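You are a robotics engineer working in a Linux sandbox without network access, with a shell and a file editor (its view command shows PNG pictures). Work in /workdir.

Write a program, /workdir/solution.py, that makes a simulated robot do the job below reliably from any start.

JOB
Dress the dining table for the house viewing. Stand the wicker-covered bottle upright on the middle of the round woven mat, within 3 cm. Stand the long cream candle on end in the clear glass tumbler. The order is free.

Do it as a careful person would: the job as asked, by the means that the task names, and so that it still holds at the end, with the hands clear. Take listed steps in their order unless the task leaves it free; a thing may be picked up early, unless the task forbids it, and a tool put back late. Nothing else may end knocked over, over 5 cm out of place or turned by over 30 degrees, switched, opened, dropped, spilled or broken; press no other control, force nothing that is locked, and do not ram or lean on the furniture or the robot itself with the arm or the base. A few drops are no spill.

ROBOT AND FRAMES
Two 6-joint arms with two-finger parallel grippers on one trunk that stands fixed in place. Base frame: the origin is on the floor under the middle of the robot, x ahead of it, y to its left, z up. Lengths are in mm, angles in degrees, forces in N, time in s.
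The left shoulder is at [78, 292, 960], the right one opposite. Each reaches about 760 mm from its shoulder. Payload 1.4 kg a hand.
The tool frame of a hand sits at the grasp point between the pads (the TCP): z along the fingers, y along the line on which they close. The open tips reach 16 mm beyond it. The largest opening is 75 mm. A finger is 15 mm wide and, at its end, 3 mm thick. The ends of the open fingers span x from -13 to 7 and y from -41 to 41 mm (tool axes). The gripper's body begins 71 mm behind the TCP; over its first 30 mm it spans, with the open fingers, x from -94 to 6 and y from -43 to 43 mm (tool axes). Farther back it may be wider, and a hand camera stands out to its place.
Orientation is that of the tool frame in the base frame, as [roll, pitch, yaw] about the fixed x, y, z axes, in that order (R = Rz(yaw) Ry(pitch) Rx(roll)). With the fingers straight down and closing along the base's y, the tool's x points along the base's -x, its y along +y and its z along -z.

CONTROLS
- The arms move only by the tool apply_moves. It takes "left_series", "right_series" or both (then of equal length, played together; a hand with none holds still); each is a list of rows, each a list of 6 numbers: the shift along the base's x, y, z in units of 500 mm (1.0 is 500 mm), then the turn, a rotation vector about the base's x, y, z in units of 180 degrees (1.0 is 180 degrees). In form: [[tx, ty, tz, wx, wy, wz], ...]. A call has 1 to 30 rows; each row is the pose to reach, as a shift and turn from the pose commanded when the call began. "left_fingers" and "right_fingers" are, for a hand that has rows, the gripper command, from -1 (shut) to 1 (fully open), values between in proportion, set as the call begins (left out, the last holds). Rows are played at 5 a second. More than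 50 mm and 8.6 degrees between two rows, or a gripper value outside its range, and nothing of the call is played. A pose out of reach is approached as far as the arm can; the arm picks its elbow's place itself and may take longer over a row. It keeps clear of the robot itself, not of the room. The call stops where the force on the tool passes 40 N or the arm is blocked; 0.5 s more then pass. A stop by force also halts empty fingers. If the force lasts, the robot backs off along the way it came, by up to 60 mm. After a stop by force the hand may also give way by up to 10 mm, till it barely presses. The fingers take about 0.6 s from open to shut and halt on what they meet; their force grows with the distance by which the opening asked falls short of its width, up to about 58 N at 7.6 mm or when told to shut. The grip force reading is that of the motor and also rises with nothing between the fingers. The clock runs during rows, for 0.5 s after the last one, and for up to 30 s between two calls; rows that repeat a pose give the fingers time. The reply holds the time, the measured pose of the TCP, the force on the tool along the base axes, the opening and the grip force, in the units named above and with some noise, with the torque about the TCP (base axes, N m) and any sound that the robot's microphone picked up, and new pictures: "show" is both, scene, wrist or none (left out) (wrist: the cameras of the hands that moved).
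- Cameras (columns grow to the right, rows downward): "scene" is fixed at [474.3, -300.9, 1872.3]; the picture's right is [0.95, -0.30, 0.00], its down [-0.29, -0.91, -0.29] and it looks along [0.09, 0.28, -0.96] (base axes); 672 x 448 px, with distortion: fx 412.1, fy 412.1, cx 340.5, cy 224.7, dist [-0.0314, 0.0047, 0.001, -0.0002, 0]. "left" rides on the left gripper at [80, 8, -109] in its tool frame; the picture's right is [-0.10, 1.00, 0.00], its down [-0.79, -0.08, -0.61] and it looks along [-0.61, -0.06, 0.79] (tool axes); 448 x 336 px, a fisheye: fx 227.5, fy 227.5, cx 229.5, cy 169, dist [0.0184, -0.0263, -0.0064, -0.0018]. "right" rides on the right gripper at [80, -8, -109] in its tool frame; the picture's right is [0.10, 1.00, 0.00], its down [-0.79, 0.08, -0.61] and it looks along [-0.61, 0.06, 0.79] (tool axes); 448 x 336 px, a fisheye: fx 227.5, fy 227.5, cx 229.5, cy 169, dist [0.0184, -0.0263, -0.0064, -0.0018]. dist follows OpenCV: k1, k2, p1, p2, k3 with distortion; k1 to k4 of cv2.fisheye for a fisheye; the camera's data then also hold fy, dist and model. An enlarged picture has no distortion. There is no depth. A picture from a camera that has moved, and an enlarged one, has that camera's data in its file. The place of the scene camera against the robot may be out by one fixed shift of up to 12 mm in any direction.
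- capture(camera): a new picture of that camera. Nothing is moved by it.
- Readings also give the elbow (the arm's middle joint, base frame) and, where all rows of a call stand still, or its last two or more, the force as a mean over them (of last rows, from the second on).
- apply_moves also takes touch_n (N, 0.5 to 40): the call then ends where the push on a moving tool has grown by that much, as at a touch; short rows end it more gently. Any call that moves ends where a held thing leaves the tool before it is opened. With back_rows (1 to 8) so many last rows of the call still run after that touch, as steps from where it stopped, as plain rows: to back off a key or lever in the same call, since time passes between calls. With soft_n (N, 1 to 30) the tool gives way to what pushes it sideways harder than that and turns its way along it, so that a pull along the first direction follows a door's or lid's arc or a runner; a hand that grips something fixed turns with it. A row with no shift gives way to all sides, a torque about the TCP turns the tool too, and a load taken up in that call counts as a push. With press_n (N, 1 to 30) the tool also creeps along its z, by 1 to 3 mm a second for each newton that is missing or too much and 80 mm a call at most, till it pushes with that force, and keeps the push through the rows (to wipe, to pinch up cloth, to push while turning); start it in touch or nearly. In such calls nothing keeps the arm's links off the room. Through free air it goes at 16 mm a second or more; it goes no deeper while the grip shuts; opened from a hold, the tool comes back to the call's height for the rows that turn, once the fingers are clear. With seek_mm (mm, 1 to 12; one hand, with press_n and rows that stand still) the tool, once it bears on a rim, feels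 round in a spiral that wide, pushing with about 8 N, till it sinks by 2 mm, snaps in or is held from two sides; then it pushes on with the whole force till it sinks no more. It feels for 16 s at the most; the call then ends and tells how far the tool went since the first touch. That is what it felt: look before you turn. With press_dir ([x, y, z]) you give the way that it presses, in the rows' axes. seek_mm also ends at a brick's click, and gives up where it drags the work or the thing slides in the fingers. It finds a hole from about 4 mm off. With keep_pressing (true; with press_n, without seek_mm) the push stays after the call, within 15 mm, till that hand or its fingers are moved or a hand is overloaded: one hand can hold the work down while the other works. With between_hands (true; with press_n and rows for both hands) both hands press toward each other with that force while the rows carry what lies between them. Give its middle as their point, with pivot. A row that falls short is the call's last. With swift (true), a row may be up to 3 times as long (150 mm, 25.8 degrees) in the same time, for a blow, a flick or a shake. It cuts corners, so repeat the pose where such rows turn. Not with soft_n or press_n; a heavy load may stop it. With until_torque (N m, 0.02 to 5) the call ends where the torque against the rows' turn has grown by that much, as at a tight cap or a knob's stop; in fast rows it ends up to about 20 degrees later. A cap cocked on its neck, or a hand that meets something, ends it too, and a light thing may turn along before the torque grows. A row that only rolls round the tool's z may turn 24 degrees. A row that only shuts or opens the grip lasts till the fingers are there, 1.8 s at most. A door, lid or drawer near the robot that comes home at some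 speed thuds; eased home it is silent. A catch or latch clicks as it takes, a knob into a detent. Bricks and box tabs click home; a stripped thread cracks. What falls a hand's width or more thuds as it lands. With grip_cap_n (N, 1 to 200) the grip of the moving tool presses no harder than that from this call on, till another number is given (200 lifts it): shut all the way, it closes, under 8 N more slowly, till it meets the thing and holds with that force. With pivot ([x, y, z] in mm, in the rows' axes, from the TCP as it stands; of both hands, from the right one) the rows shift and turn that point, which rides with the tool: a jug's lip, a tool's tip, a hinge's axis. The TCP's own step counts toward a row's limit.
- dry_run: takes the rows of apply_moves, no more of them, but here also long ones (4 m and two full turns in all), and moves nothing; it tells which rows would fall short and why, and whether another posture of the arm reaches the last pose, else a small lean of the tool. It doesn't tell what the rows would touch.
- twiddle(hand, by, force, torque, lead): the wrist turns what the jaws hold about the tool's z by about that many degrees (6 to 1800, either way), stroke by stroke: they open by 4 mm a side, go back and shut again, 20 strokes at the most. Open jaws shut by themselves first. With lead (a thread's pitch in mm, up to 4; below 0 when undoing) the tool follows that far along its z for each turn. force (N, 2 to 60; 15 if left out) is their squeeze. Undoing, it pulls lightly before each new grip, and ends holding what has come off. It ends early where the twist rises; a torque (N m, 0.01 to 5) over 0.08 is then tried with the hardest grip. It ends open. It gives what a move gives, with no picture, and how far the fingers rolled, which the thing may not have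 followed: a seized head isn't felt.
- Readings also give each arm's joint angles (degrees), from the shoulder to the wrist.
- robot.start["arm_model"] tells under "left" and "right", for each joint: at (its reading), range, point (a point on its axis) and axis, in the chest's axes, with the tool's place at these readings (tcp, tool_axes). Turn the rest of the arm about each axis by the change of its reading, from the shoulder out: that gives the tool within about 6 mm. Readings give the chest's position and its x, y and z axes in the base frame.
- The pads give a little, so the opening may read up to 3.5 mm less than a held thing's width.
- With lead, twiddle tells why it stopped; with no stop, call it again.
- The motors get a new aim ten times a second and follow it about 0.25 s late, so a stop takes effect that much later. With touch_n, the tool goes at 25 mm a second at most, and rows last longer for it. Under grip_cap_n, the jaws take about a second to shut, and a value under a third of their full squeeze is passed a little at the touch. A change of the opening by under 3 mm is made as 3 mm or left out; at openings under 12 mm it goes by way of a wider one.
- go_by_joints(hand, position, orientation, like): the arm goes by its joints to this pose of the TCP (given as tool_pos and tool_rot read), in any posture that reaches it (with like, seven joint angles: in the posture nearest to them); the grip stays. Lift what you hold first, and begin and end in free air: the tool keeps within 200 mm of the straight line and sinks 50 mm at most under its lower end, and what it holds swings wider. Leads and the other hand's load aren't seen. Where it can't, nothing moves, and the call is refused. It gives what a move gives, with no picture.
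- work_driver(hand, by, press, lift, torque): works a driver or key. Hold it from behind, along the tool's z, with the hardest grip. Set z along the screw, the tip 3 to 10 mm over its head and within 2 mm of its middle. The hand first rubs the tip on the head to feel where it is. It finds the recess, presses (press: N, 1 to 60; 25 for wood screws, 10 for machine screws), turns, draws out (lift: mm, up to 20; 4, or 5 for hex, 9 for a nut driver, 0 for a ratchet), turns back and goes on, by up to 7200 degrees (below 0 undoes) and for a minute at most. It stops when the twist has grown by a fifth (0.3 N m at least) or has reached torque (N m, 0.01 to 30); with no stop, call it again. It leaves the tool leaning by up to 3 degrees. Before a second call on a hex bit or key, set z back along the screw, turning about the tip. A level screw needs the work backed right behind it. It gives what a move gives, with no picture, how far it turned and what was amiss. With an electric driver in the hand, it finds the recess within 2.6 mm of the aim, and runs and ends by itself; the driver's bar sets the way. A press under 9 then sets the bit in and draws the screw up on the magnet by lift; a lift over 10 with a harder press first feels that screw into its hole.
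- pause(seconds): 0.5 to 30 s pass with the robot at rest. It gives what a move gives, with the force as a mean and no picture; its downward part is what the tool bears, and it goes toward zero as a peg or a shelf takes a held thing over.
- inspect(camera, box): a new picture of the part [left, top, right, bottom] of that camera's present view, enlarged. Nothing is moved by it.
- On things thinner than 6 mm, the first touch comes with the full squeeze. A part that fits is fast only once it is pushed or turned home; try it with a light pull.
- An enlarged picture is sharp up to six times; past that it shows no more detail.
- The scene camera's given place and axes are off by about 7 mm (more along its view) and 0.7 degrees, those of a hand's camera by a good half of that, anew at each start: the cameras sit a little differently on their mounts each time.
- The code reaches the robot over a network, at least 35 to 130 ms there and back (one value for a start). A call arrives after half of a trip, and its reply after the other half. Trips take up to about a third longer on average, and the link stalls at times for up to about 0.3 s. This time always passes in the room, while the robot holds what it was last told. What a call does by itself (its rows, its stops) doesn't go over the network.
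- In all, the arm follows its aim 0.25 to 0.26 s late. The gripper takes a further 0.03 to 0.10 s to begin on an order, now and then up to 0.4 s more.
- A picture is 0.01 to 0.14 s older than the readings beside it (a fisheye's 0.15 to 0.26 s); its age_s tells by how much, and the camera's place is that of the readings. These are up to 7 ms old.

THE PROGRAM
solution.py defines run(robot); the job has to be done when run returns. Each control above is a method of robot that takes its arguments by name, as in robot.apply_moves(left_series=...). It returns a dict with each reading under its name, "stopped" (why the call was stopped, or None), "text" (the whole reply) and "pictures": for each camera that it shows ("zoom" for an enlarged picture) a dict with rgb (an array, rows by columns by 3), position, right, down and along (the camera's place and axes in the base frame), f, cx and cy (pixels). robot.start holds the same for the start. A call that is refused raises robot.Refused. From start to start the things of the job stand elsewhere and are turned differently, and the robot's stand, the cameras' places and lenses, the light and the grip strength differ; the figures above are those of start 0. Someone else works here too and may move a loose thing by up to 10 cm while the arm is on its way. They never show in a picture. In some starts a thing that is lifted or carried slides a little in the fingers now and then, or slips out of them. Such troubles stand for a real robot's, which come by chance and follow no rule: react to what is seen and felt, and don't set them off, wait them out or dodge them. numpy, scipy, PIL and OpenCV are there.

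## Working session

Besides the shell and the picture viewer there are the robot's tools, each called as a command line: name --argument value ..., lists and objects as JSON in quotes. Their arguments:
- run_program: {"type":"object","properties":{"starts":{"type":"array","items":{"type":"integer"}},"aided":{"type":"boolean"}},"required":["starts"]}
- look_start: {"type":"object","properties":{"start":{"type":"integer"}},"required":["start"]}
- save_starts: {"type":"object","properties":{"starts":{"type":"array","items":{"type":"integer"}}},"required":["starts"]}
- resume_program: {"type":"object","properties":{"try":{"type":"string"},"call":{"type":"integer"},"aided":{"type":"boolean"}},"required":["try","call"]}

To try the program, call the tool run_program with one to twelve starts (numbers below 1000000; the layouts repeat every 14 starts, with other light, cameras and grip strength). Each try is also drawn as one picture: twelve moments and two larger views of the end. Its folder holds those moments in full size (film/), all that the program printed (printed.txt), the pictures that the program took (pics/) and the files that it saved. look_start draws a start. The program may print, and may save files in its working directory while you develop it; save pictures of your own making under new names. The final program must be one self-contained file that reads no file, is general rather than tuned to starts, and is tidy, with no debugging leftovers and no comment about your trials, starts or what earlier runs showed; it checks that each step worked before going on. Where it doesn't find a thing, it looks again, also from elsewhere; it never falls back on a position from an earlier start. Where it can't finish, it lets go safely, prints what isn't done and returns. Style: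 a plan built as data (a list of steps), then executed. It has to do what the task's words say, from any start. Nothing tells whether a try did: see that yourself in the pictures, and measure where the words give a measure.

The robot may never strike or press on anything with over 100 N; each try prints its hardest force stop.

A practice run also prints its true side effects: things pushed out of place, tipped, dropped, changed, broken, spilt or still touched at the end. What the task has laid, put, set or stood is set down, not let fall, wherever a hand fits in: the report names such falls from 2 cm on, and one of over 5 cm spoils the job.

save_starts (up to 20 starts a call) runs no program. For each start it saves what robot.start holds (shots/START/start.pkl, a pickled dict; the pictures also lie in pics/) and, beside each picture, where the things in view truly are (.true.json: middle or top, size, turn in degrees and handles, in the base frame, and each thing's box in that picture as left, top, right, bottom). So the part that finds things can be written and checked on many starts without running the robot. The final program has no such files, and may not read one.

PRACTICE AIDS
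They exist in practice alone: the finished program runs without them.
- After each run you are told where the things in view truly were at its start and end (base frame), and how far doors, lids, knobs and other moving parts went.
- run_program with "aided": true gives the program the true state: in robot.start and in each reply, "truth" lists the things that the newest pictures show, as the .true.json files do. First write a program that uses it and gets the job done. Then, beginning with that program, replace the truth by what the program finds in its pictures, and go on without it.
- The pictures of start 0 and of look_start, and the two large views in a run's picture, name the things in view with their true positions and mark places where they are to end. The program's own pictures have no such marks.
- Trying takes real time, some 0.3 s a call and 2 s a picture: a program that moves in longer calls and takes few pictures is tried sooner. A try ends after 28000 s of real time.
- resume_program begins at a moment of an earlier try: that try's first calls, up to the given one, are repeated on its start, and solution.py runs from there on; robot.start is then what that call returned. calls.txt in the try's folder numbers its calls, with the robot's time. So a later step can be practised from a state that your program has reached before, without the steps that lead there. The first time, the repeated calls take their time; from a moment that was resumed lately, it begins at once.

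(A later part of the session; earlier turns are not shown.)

run_program --starts '[134,138,139,142,143,144,145,146,147,148,149,150]' --aided true

```text
start 134: the program ran to its end; ended at 123 s after 105 calls; force stops 0; side effects: none; picture: runs/034_start134/film.png
truly, at the start (base frame, mm): wicker demijohn middle [499.0, -290.0, 883.0], turned -90.0 degrees; round seagrass mat middle [491.0, 8.0, 759.0], turned -91.0 degrees; dinner candle middle [422.0, 403.0, 761.0], turned 177.0 degrees; tumbler middle [479.0, 510.0, 796.0], turned -86.0 degrees; green stopper middle [500.0, -290.0, 1014.0], turned -90.0 degrees; woven place mat middle [498.0, 25.0, 752.0], its own corners [[359.0, -203.0, 753.0], [636.0, -184.0, 753.0], [640.0, 246.0, 753.0], [332.0, 219.0, 753.0]], 94% lying open
truly, at the end (base frame, mm): wicker demijohn middle [481.0, -3.0, 895.0], turned -54.0 degrees; round seagrass mat middle [492.0, 8.0, 759.0], turned -91.0 degrees; dinner candle middle [475.0, 515.0, 882.0], turned 140.0 degrees; tumbler middle [479.0, 510.0, 796.0], turned -85.0 degrees; green stopper middle [482.0, -2.0, 1027.0], turned -54.0 degrees

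start 138: the program ran to its end; ended at 262 s after 219 calls; force stops 0; side effects: none; picture: runs/034_start138/film.png
truly, at the start (base frame, mm): wicker demijohn middle [418.0, -350.0, 883.0], turned 98.0 degrees; round seagrass mat middle [491.0, -42.0, 759.0], turned -91.0 degrees; dinner candle middle [448.0, 293.0, 761.0], turned -3.0 degrees; tumbler middle [375.0, 449.0, 796.0], turned -81.0 degrees; green stopper middle [417.0, -350.0, 1014.0], turned 98.0 degrees; woven place mat middle [498.0, -25.0, 752.0], its own corners [[359.0, -253.0, 753.0], [636.0, -234.0, 753.0], [640.0, 196.0, 753.0], [332.0, 169.0, 753.0]], 94% lying open
truly, at the end (base frame, mm): wicker demijohn middle [486.0, -33.0, 895.0], turned 136.0 degrees; round seagrass mat middle [493.0, -42.0, 759.0], turned -90.0 degrees; dinner candle middle [390.0, 441.0, 882.0], turned -131.0 degrees; tumbler middle [375.0, 449.0, 796.0], turned -81.0 degrees; green stopper middle [485.0, -34.0, 1028.0], turned 172.0 degrees
trouble: the tumbler may have been moved
trouble: stopped in row 10 (right hand): the held thing left the tool; the commanded pose is now the measured 
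trouble: stopped in row 16 (right hand): the held thing left the tool; the commanded pose is now the measured

start 139: the program ran to its end; ended at 125 s after 105 calls; force stops 0; side effects: none; picture: runs/034_start139/film.png
truly, at the start (base frame, mm): wicker demijohn middle [452.0, -325.0, 883.0], turned -63.0 degrees; round seagrass mat middle [460.0, 70.0, 759.0], turned 179.0 degrees; dinner candle middle [386.0, 319.0, 761.0], turned -25.0 degrees; tumbler middle [505.0, 493.0, 796.0], turned -79.0 degrees; green stopper middle [453.0, -325.0, 1014.0], turned -63.0 degrees; woven place mat middle [547.0, 26.0, 752.0], its own corners [[402.0, -203.0, 753.0], [701.0, -183.0, 753.0], [694.0, 242.0, 753.0], [376.0, 228.0, 753.0]], 100% lying open
truly, at the end (base frame, mm): wicker demijohn middle [448.0, 78.0, 895.0], turned -50.0 degrees; round seagrass mat middle [462.0, 72.0, 759.0], turned 179.0 degrees; dinner candle middle [510.0, 497.0, 882.0], turned -179.0 degrees; tumbler middle [505.0, 493.0, 796.0], turned -79.0 degrees; green stopper middle [449.0, 79.0, 1026.0], turned -50.0 degrees

start 142: the program ran to its end; ended at 283 s after 214 calls; force stops 0; side effects: none; picture: runs/034_start142/film.png
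truly, at the start (base frame, mm): wicker demijohn middle [499.0, -290.0, 883.0], turned -90.0 degrees; round seagrass mat middle [443.0, 8.0, 759.0], turned 175.0 degrees; dinner candle middle [529.0, 364.0, 761.0], turned 12.0 degrees; tumbler middle [383.0, 483.0, 796.0], turned -120.0 degrees; green stopper middle [500.0, -290.0, 1014.0], turned -90.0 degrees; woven place mat middle [495.0, 35.0, 752.0], its own corners [[350.0, -176.0, 753.0], [649.0, -179.0, 753.0], [633.0, 249.0, 753.0], [328.0, 220.0, 753.0]], 94% lying open
truly, at the end (base frame, mm): wicker demijohn middle [434.0, 16.0, 895.0], turned -57.0 degrees; round seagrass mat middle [443.0, 14.0, 759.0], turned 177.0 degrees; dinner candle middle [389.0, 486.0, 882.0], turned 127.0 degrees; tumbler middle [383.0, 483.0, 796.0], turned -120.0 degrees; green stopper middle [435.0, 16.0, 1026.0], turned -57.0 degrees
trouble: the tumbler may have been moved
trouble: stopped in row 14 (right hand): the held thing left the tool; the commanded pose is now the measured 
trouble: stopped in row 11 (right hand): the held thing left the tool; the commanded pose is now the measured

start 143: the program ran to its end; ended at 180 s after 152 calls; force stops 0; side effects: none; picture: runs/034_start143/film.png
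truly, at the start (base frame, mm): wicker demijohn middle [451.0, -340.0, 883.0], turned 44.0 degrees; round seagrass mat middle [541.0, 8.0, 759.0], turned -91.0 degrees; dinner candle middle [565.0, 324.0, 761.0], turned 14.0 degrees; tumbler middle [496.0, 496.0, 796.0], turned 169.0 degrees; green stopper middle [450.0, -339.0, 1014.0], turned 44.0 degrees; padded stool middle [115.0, -575.0, 331.0], turned -98.0 degrees; woven place mat middle [549.0, 26.0, 752.0], its own corners [[409.0, -202.0, 753.0], [690.0, -183.0, 753.0], [691.0, 246.0, 753.0], [382.0, 218.0, 753.0]], 93% lying open
truly, at the end (base frame, mm): wicker demijohn middle [531.0, 3.0, 895.0], turned 103.0 degrees; round seagrass mat middle [542.0, 8.0, 759.0], turned -91.0 degrees; dinner candle middle [497.0, 500.0, 882.0], turned 144.0 degrees; tumbler middle [496.0, 496.0, 796.0], turned 169.0 degrees; green stopper middle [530.0, 3.0, 1027.0], turned 103.0 degrees

start 144: the program ran to its end; ended at 197 s after 167 calls; force stops 0; side effects: none; picture: runs/034_start144/film.png
truly, at the start (base frame, mm): wicker demijohn middle [434.0, -386.0, 883.0], turned 46.0 degrees; round seagrass mat middle [541.0, -42.0, 759.0], turned -91.0 degrees; dinner candle middle [489.0, 251.0, 761.0], turned 12.0 degrees; tumbler middle [488.0, 373.0, 796.0], turned -148.0 degrees; green stopper middle [433.0, -385.0, 1014.0], turned 46.0 degrees; padded stool middle [115.0, -625.0, 331.0], turned -98.0 degrees; woven place mat middle [549.0, -24.0, 752.0], its own corners [[409.0, -252.0, 753.0], [690.0, -233.0, 753.0], [691.0, 196.0, 753.0], [382.0, 168.0, 753.0]], 93% lying open
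truly, at the end (base frame, mm): wicker demijohn middle [541.0, -44.0, 895.0], turned 107.0 degrees; round seagrass mat middle [541.0, -42.0, 759.0], turned -91.0 degrees; dinner candle middle [490.0, 379.0, 882.0], turned 127.0 degrees; tumbler middle [488.0, 373.0, 796.0], turned -148.0 degrees; green stopper middle [540.0, -44.0, 1027.0], turned 107.0 degrees

start 145: the program ran to its end; ended at 198 s after 159 calls; force stops 0; side effects: none; picture: runs/034_start145/film.png
truly, at the start (base frame, mm): wicker demijohn middle [549.0, -340.0, 883.0], turned -90.0 degrees; round seagrass mat middle [541.0, -42.0, 759.0], turned -91.0 degrees; dinner candle middle [554.0, 273.0, 761.0], turned 10.0 degrees; tumbler middle [500.0, 385.0, 796.0], turned -145.0 degrees; green stopper middle [550.0, -340.0, 1014.0], turned -90.0 degrees; woven place mat middle [548.0, -25.0, 752.0], its own corners [[409.0, -253.0, 753.0], [686.0, -234.0, 753.0], [690.0, 196.0, 753.0], [382.0, 169.0, 753.0]], 94% lying open
truly, at the end (base frame, mm): wicker demijohn middle [535.0, -46.0, 895.0], turned -67.0 degrees; round seagrass mat middle [543.0, -40.0, 759.0], turned -90.0 degrees; dinner candle middle [502.0, 387.0, 882.0], turned 154.0 degrees; tumbler middle [500.0, 385.0, 796.0], turned -145.0 degrees; green stopper middle [536.0, -46.0, 1027.0], turned -67.0 degrees
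trouble: the tumbler may have been moved

start 146: the program ran to its end; ended at 125 s after 103 calls; force stops 0; side effects: none; picture: runs/034_start146/film.png
truly, at the start (base frame, mm): wicker demijohn middle [499.0, -340.0, 883.0], turned -90.0 degrees; round seagrass mat middle [491.0, -42.0, 759.0], turned -91.0 degrees; dinner candle middle [342.0, 303.0, 761.0], turned -131.0 degrees; tumbler middle [496.0, 371.0, 796.0], turned 25.0 degrees; green stopper middle [500.0, -340.0, 1014.0], turned -90.0 degrees; woven place mat middle [498.0, -25.0, 752.0], its own corners [[359.0, -253.0, 753.0], [636.0, -234.0, 753.0], [640.0, 196.0, 753.0], [332.0, 169.0, 753.0]], 94% lying open
truly, at the end (base frame, mm): wicker demijohn middle [487.0, -42.0, 895.0], turned -60.0 degrees; round seagrass mat middle [492.0, -42.0, 759.0], turned -91.0 degrees; dinner candle middle [499.0, 373.0, 882.0], turned 128.0 degrees; tumbler middle [496.0, 371.0, 796.0], turned 25.0 degrees; green stopper middle [488.0, -42.0, 1027.0], turned -60.0 degrees

start 147: the program ran to its end; ended at 191 s after 156 calls; force stops 0; side effects: none; picture: runs/034_start147/film.png
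truly, at the start (base frame, mm): wicker demijohn middle [524.0, -376.0, 883.0], turned 83.0 degrees; round seagrass mat middle [576.0, 8.0, 759.0], turned 1.0 degrees; dinner candle middle [484.0, 276.0, 761.0], turned 179.0 degrees; tumbler middle [589.0, 454.0, 796.0], turned 59.0 degrees; green stopper middle [523.0, -376.0, 1014.0], turned 83.0 degrees; padded stool middle [165.0, -625.0, 331.0], turned -98.0 degrees
truly, at the end (base frame, mm): wicker demijohn middle [567.0, 8.0, 895.0], turned 124.0 degrees; round seagrass mat middle [577.0, 10.0, 759.0], turned 1.0 degrees; dinner candle middle [595.0, 461.0, 882.0], turned -179.0 degrees; tumbler middle [589.0, 454.0, 796.0], turned 59.0 degrees; green stopper middle [567.0, 8.0, 1027.0], turned 124.0 degrees

start 148: the program ran to its end; ended at 166 s after 130 calls; force stops 0; side effects: none; picture: runs/034_start148/film.png
truly, at the start (base frame, mm): wicker demijohn middle [499.0, -290.0, 883.0], turned -90.0 degrees; round seagrass mat middle [491.0, 8.0, 759.0], turned -91.0 degrees; dinner candle middle [422.0, 403.0, 761.0], turned 177.0 degrees; tumbler middle [479.0, 510.0, 796.0], turned -86.0 degrees; green stopper middle [500.0, -290.0, 1014.0], turned -90.0 degrees; woven place mat middle [498.0, 25.0, 752.0], its own corners [[359.0, -203.0, 753.0], [636.0, -184.0, 753.0], [640.0, 246.0, 753.0], [332.0, 219.0, 753.0]], 94% lying open
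truly, at the end (base frame, mm): wicker demijohn middle [483.0, 10.0, 895.0], turned -57.0 degrees; round seagrass mat middle [491.0, 9.0, 759.0], turned -91.0 degrees; dinner candle middle [480.0, 515.0, 882.0], turned 140.0 degrees; tumbler middle [479.0, 510.0, 796.0], turned -86.0 degrees; green stopper middle [484.0, 10.0, 1027.0], turned -57.0 degrees

start 149: the program ran to its end; ended at 155 s after 134 calls; force stops 0; side effects: none; picture: runs/034_start149/film.png
truly, at the start (base frame, mm): wicker demijohn middle [447.0, -392.0, 883.0], turned 152.0 degrees; round seagrass mat middle [541.0, -42.0, 759.0], turned -91.0 degrees; dinner candle middle [493.0, 290.0, 761.0], turned -176.0 degrees; tumbler middle [535.0, 403.0, 796.0], turned -79.0 degrees; green stopper middle [446.0, -393.0, 1014.0], turned 152.0 degrees; padded stool middle [115.0, -625.0, 331.0], turned -98.0 degrees; woven place mat middle [548.0, -24.0, 752.0], its own corners [[408.0, -252.0, 753.0], [689.0, -232.0, 753.0], [689.0, 198.0, 753.0], [382.0, 169.0, 753.0]], 94% lying open
truly, at the end (base frame, mm): wicker demijohn middle [540.0, -39.0, 895.0], turned 160.0 degrees; round seagrass mat middle [542.0, -41.0, 759.0], turned -91.0 degrees; dinner candle middle [539.0, 395.0, 882.0], turned 131.0 degrees; tumbler middle [535.0, 403.0, 796.0], turned -79.0 degrees; green stopper middle [540.0, -40.0, 1027.0], turned 160.0 degrees

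start 150: the program ran to its end; ended at 192 s after 160 calls; force stops 0; side effects: none; picture: runs/034_start150/film.png
truly, at the start (base frame, mm): wicker demijohn middle [488.0, -390.0, 883.0], turned -163.0 degrees; round seagrass mat middle [503.0, -47.0, 759.0], turned 88.0 degrees; dinner candle middle [575.0, 237.0, 761.0], turned 6.0 degrees; tumbler middle [460.0, 372.0, 796.0], turned -10.0 degrees; green stopper middle [488.0, -391.0, 1014.0], turned -163.0 degrees; padded stool middle [165.0, -625.0, 331.0], turned -98.0 degrees
truly, at the end (base frame, mm): wicker demijohn middle [489.0, -45.0, 895.0], turned -83.0 degrees; round seagrass mat middle [503.0, -47.0, 759.0], turned 88.0 degrees; dinner candle middle [466.0, 377.0, 882.0], turned 113.0 degrees; tumbler middle [460.0, 372.0, 796.0], turned -10.0 degrees; green stopper middle [491.0, -44.0, 1026.0], turned -83.0 degrees
```

```bash
cd /workdir; ls; wc -l dev/src/*.py; cat dev/build.sh; cat dev/src/00_head.py dev/src/10_kin.py
```

```text
__pycache__
dev
pics
runs
shots
solution.py
start0
  117 dev/src/00_head.py
  132 dev/src/10_kin.py
  444 dev/src/20_vision.py
  140 dev/src/30_arm.py
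  152 dev/src/40_plan.py
  514 dev/src/50_job.py
 1499 total
#!/bin/bash
# usage: build.sh final | dev [CHEAT]
cd /workdir
if [ "$1" = final ]; then cat dev/src/*.py | grep -v '#dev$' > solution.py
else (cat dev/src/*.py; echo "CHEAT = ${2:-0}"; cat dev/wrap.py $3) > solution.py; fi
python -m py_compile solution.py && wc -l solution.py
"""Stand the candle in the tumbler and the wicker bottle on the middle of the round mat.

Lengths are in mm and angles in degrees, in the robot's base frame.
"""
from collections import namedtuple
from itertools import product

import cv2
import numpy as np
from scipy.interpolate import RegularGridInterpolator
from scipy.spatial.transform import Rotation

# The things of the job.
TABLE_Z = 750.0
MAT_RADIUS, MAT_Z = 190.0, 762.0
TUMBLER_RADIUS, TUMBLER_RIM_Z, TUMBLER_FLOOR_Z = 38.5, 842.0, 762.0
CANDLE_LENGTH, CANDLE_RADIUS = 234.0, 10.0
CANDLE_PROFILE = ((0, 8.0), (4, 9.6), (15, 10.3), (120, 9.0), (215, 6.9), (228, 6.0), (234, 3.5))  # along, radius
BASKET_RADIUS, BASKET_HEIGHT = 85.0, 165.0
BOTTLE_POSTS = ((90.0, 195.0), (72.0, 240.0), (30.0, 285.0))  # radius, height
BOTTLE_WEIGHT = 13.0  # N
STOPPER_RADIUS, BOTTLE_HEIGHT, NECK_HEIGHT = 20.0, 278.0, 232.0
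NECK_PROFILE = ((-44.7, 58.9), (-33.7, 42.8), (-23.2, 27.6), (-9.2, 18.6), (7, 17.2), (22, 18.9), (34, 19.1), (38, 19.1),
                (44.8, 16.4))  # above the grip, radius
HANDLE_PATH = ((31, 248), (44, 242), (56, 236), (66, 225), (76, 206), (81, 194))  # from the axis, height
LABEL_PLACE, LABEL_RADIUS = (53.7, 189.3), 18.0  # as above
LABEL_TURN, LABEL_SLOPE = -38.0, 47.5  # from the handle, from level
COLLAR_RADIUS, COLLAR_CANE, COLLAR_RISE = 20.3, 4.1, 15.0

UP = np.array([0.0, 0.0, 1.0])


# ---------------------------------------------------------------- geometry

def vec(x, y, z):
    return np.stack(np.broadcast_arrays(x, y, z), -1).astype(float)


def norm(v):
    return np.linalg.norm(v, axis=-1)


def unit(v):
    return v / (norm(v)[..., None] + 1e-12)


def dot(a, b):
    return np.sum(a * b, -1)


def flat(v):
    return v * [1.0, 1.0, 0.0]


def sin(angle):
    return np.sin(np.radians(angle))


def cos(angle):
    return np.cos(np.radians(angle))


def atan(y, x):
    return np.degrees(np.arctan2(y, x))


def wrap(angle):
    return (angle + 180.0) % 360.0 - 180.0


def heading(azimuth):
    return vec(cos(azimuth), sin(azimuth), 0.0)


def azimuth_of(v):
    return atan(v[..., 1], v[..., 0])


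def mix(a, b, angle):
    """The direction that lies `angle` from a toward b, which is square to a."""
    return a * cos(angle)[..., None] + b * sin(angle)[..., None]


def turn(axis, angle):
    return Rotation.from_rotvec(unit(axis) * np.radians(angle)).as_matrix()


def frame(x, z):
    x, z = np.broadcast_arrays(x, z)
    return np.stack([x, np.cross(z, x), z], -1)


def aim(azimuth, dip):
    """Tool axes that point along `azimuth`, `dip` below level, with the hand camera underneath."""
    return frame(mix(heading(azimuth), -UP, dip + 90.0), mix(heading(azimuth), -UP, dip))


def best_of(rated):
    """The best of (thing, rating) pairs."""
    return max(rated, key=lambda pair: pair[1])


def maximise(score, start, spread, rounds=14, tries=240):
    """Cross-entropy search; `score` rates a batch of parameter rows."""
    rng = np.random.default_rng(0)
    mean, cov = np.array(start, float), np.diag(np.square(spread)).astype(float)
    best, best_score = mean, -np.inf
    for _ in range(rounds):
        rows = rng.multivariate_normal(mean, cov, tries)
        rows[0], rows[1] = mean, best
        scores = score(rows)
        elite = rows[np.argsort(-scores)[:tries // 8]]
        best, best_score = elite[0], scores.max()
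        cov = 0.3 * cov + 0.7 * (elite - mean).T @ (elite - mean) / len(elite)
        mean = elite.mean(0)
    return best, float(best_score)


# ---------------------------------------------------------------- the arm's shape

JOINTS = [0, 1, 3, 4, 5, 6]
WRIST_BALL, CAMERA_BALL = 8, 9
STIFFNESS = np.array([80.0, 80.0, 80.0, 18.0, 10.0, 10.0])  # N m per radian


class Chain:
    """An arm's kinematics; all methods take batches."""

    def __init__(self, model, chest):
        points, axes, at = np.array(model["point"]) + chest, np.array(model["axis"]), model["at"]
        self.base = vec(points[0, 0], points[0, 1], points[1, 2])
        self.offset = norm(flat(points[1] - points[0]))
        self.upper, self.fore = norm(points[3] - points[1]), norm(points[4] - points[3])
        self.neck = abs(dot(points[5] - points[4], np.cross(axes[4], axes[5])))
        wrist = points[5] + axes[5] * dot(points[6] - points[5], axes[5])
        self.tool = np.array(model["tool_axes"]) @ (np.array(model["tcp"]) + chest - wrist)
        fore = points[4] - points[3]
        self.bend = at[1] + at[3] - atan(dot(fore, np.cross(axes[1], UP)), fore[2])
        self.sign = axes[0, 2]
        self.low, self.high = np.array(model["range"], float)[JOINTS].T
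        self.low[2] = self.bend + 11.0  # short of the stretched elbow
        self.low[4], self.high[4] = 10.0, 170.0  # short of where two wrist joints line up

    def joints(self, position, axes):
        """Joint angles for a tool pose; NaN out of reach."""
        wrist = position - axes @ self.tool - self.base
        azimuth = azimuth_of(wrist)
        out, x, z = heading(azimuth), axes[..., 0], axes[..., 2]
        pitch = atan(dot(z, out), z[..., 2]) % 360.0
        swing = np.degrees(np.arcsin(np.clip(dot(z, heading(azimuth + 90.0)), -1, 1)))
        r = norm(flat(wrist)) - self.offset - self.neck * sin(pitch)
        h = wrist[..., 2] - self.neck * cos(pitch)
        c = (r * r + h * h - self.upper ** 2 - self.fore ** 2) / (2 * self.upper * self.fore)
        elbow = np.degrees(np.arccos(np.where(np.abs(c) < 0.98, c, np.nan)))
        shoulder = atan(r, h) - atan(self.fore * sin(elbow), self.upper + self.fore * cos(elbow))
        unrolled = mix(UP, out, pitch + 90.0)
        roll = atan(dot(np.cross(unrolled, x), z), dot(unrolled, x))
        return np.stack([self.sign * azimuth, shoulder, elbow + self.bend, pitch - shoulder - elbow - self.bend,
                         90.0 - self.sign * swing, self.sign * roll], -1)

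    def links(self, q):
        """Shoulder, elbow, the two wrist joints and the TCP, with the tool's axes."""
        q1, q2, q3, q4, q5, q6 = np.moveaxis(q, -1, 0)
        out, left = heading(self.sign * q1), heading(self.sign * q1 + 90.0)
        shoulder = self.base + self.offset * out
        elbow = shoulder + self.upper * mix(UP, out, q2)
        knuckle = elbow + self.fore * mix(UP, out, q2 + q3 - self.bend)
        along = mix(UP, out, q2 + q3 + q4)
        wrist = knuckle + self.neck * along
        z = mix(along, left, self.sign * (90.0 - q5))
        unrolled = mix(UP, out, q2 + q3 + q4 + 90.0)
        axes = frame(mix(unrolled, np.cross(z, unrolled), self.sign * q6), z)
        return shoulder, elbow, knuckle, wrist, wrist + axes @ self.tool, axes

    def pose(self, q):
        return self.links(q)[-2:]

    def margin(self, q):
        """Degrees left to the nearest joint limit."""
        return np.nan_to_num(np.minimum(q - self.low, self.high - q).min(-1), nan=-180.0)

    def slack(self, q):
        """By how much the arm can still stretch."""
        span = [np.sqrt(self.upper ** 2 + self.fore ** 2 + 2 * self.upper * self.fore * cos(elbow - self.bend))
                for elbow in (self.low[2], q[..., 2])]
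        return np.nan_to_num(span[0] - span[1])

    def sag(self, q, weight):
        """By how much the soft joints must be led to bear a weight at the TCP."""
        rise = self.pose(q[..., None, :] + 0.1 * np.eye(6))[0][..., 2] - self.pose(q)[0][..., None, 2]
        return np.degrees(weight * rise / np.radians(0.1) / 1000.0 / STIFFNESS)

    def balls(self, q, hand):
        """Centres and radii of balls that cover the arm; `hand` has rows x, y, z, radius in the tool frame."""
        shoulder, elbow, knuckle, wrist, tcp, axes = self.links(q)
        arm = [a + (b - a) * t for a, b in ((shoulder, elbow), (elbow, knuckle)) for t in (0.25, 0.5, 0.75, 1.0)]
        centres = np.concatenate([np.stack(arm + [wrist], -2),
                                  tcp[..., None, :] + hand[:, :3] @ np.swapaxes(axes, -1, -2)], -2)
        return centres, np.concatenate([np.full(len(arm) + 1, 42.0), hand[:, 3]])

    def camera_room(self, centres):
        """How far the hand camera keeps off the shoulder and the upper arm."""
        camera = centres[..., CAMERA_BALL, :]
        off_shoulder = norm(flat(camera - self.base) + np.maximum(camera - self.base, 0.0) * UP) - 105.0
        return np.nan_to_num(np.minimum(off_shoulder, norm(centres[..., :4, :] - camera[..., None, :]).min(-1) - 75.0))


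def hand_balls(opening, fingertips=True):
    """Balls that cover the gripper and its camera, in the tool frame."""
    balls = [(92, 0, -120, 24), (50, 0, -130, 14), (-44, 0, -125, 36)]
    balls += [(x, y, -84, 15) for x, y in product((-80, -44, -8), (-32, 0, 32))]
    fingers = [(-4, 6, -26, 11), (-29, 6, -26, 11), (-6, 18, -54, 14), (-30, 18, -54, 14), (-54, 16, -56, 14)]
    fingers += [(0, 2, 10, 7), (-8, 3, -4, 12)] * fingertips
    balls += [(x, side * (opening / 2 + y), z, r) for (x, y, z, r), side in product(fingers, (1, -1))]
    return np.array(balls, float)


def clearance(centres, radii, posts):
    """The least gap between the balls and the table top or upright posts (x, y, radius, top)."""
    gap = centres[..., 2] - TABLE_Z
    for x, y, radius, top in posts:
        aside, above = np.hypot(centres[..., 0] - x, centres[..., 1] - y) - radius, centres[..., 2] - top
        gap = np.minimum(gap, np.hypot(np.maximum(aside, 0), np.maximum(above, 0))
                         + np.minimum(np.maximum(aside, above), 0))
    return np.nan_to_num((gap - radii).min(-1), nan=-999.0)


def route(chain, start, goal, hand, posts):
    """Joint angles from start to goal by way of two stations that keep the arm clear of the posts."""
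    t = np.linspace(0.0, 1.0, 9)[1:, None]

    def stations(rows):
        vias = start + (goal - start) * [[1 / 3], [2 / 3]] + rows.reshape(-1, 2, 6)
        return np.concatenate([np.tile(start, (len(rows), 1, 1)), vias, np.tile(goal, (len(rows), 1, 1))], 1)

    def score(rows):
        stops = stations(rows)
        q = (stops[:, :-1, None] + np.diff(stops, axis=1)[:, :, None] * t).reshape(len(rows), -1, 6)
        centres, radii = chain.balls(q, hand)
        moves = norm(np.diff(centres, axis=1)).mean(-1)
        crowding = np.square(np.maximum(60.0 - clearance(centres, radii, posts), 0.0) / 15.0)
        strain = (np.maximum(10.0 - chain.margin(q), 0.0) + np.maximum(40.0 - q[..., 2], 0.0)
                  + np.maximum(15.0 - chain.camera_room(centres), 0.0))
        inward = np.maximum(70.0 - dot(centres[..., WRIST_BALL, :] - chain.base, heading(chain.sign * q[..., 0])), 0.0)
        cost = (moves * (1.0 + crowding[:, 1:])).sum(-1) + 10 * (crowding + strain + inward).sum(-1)
        return -cost - norm(np.diff(stops, axis=1)).sum(-1)

    return stations(maximise(score, np.zeros(12), np.full(12, 14.0), 12, 128)[0][None])[0]
```

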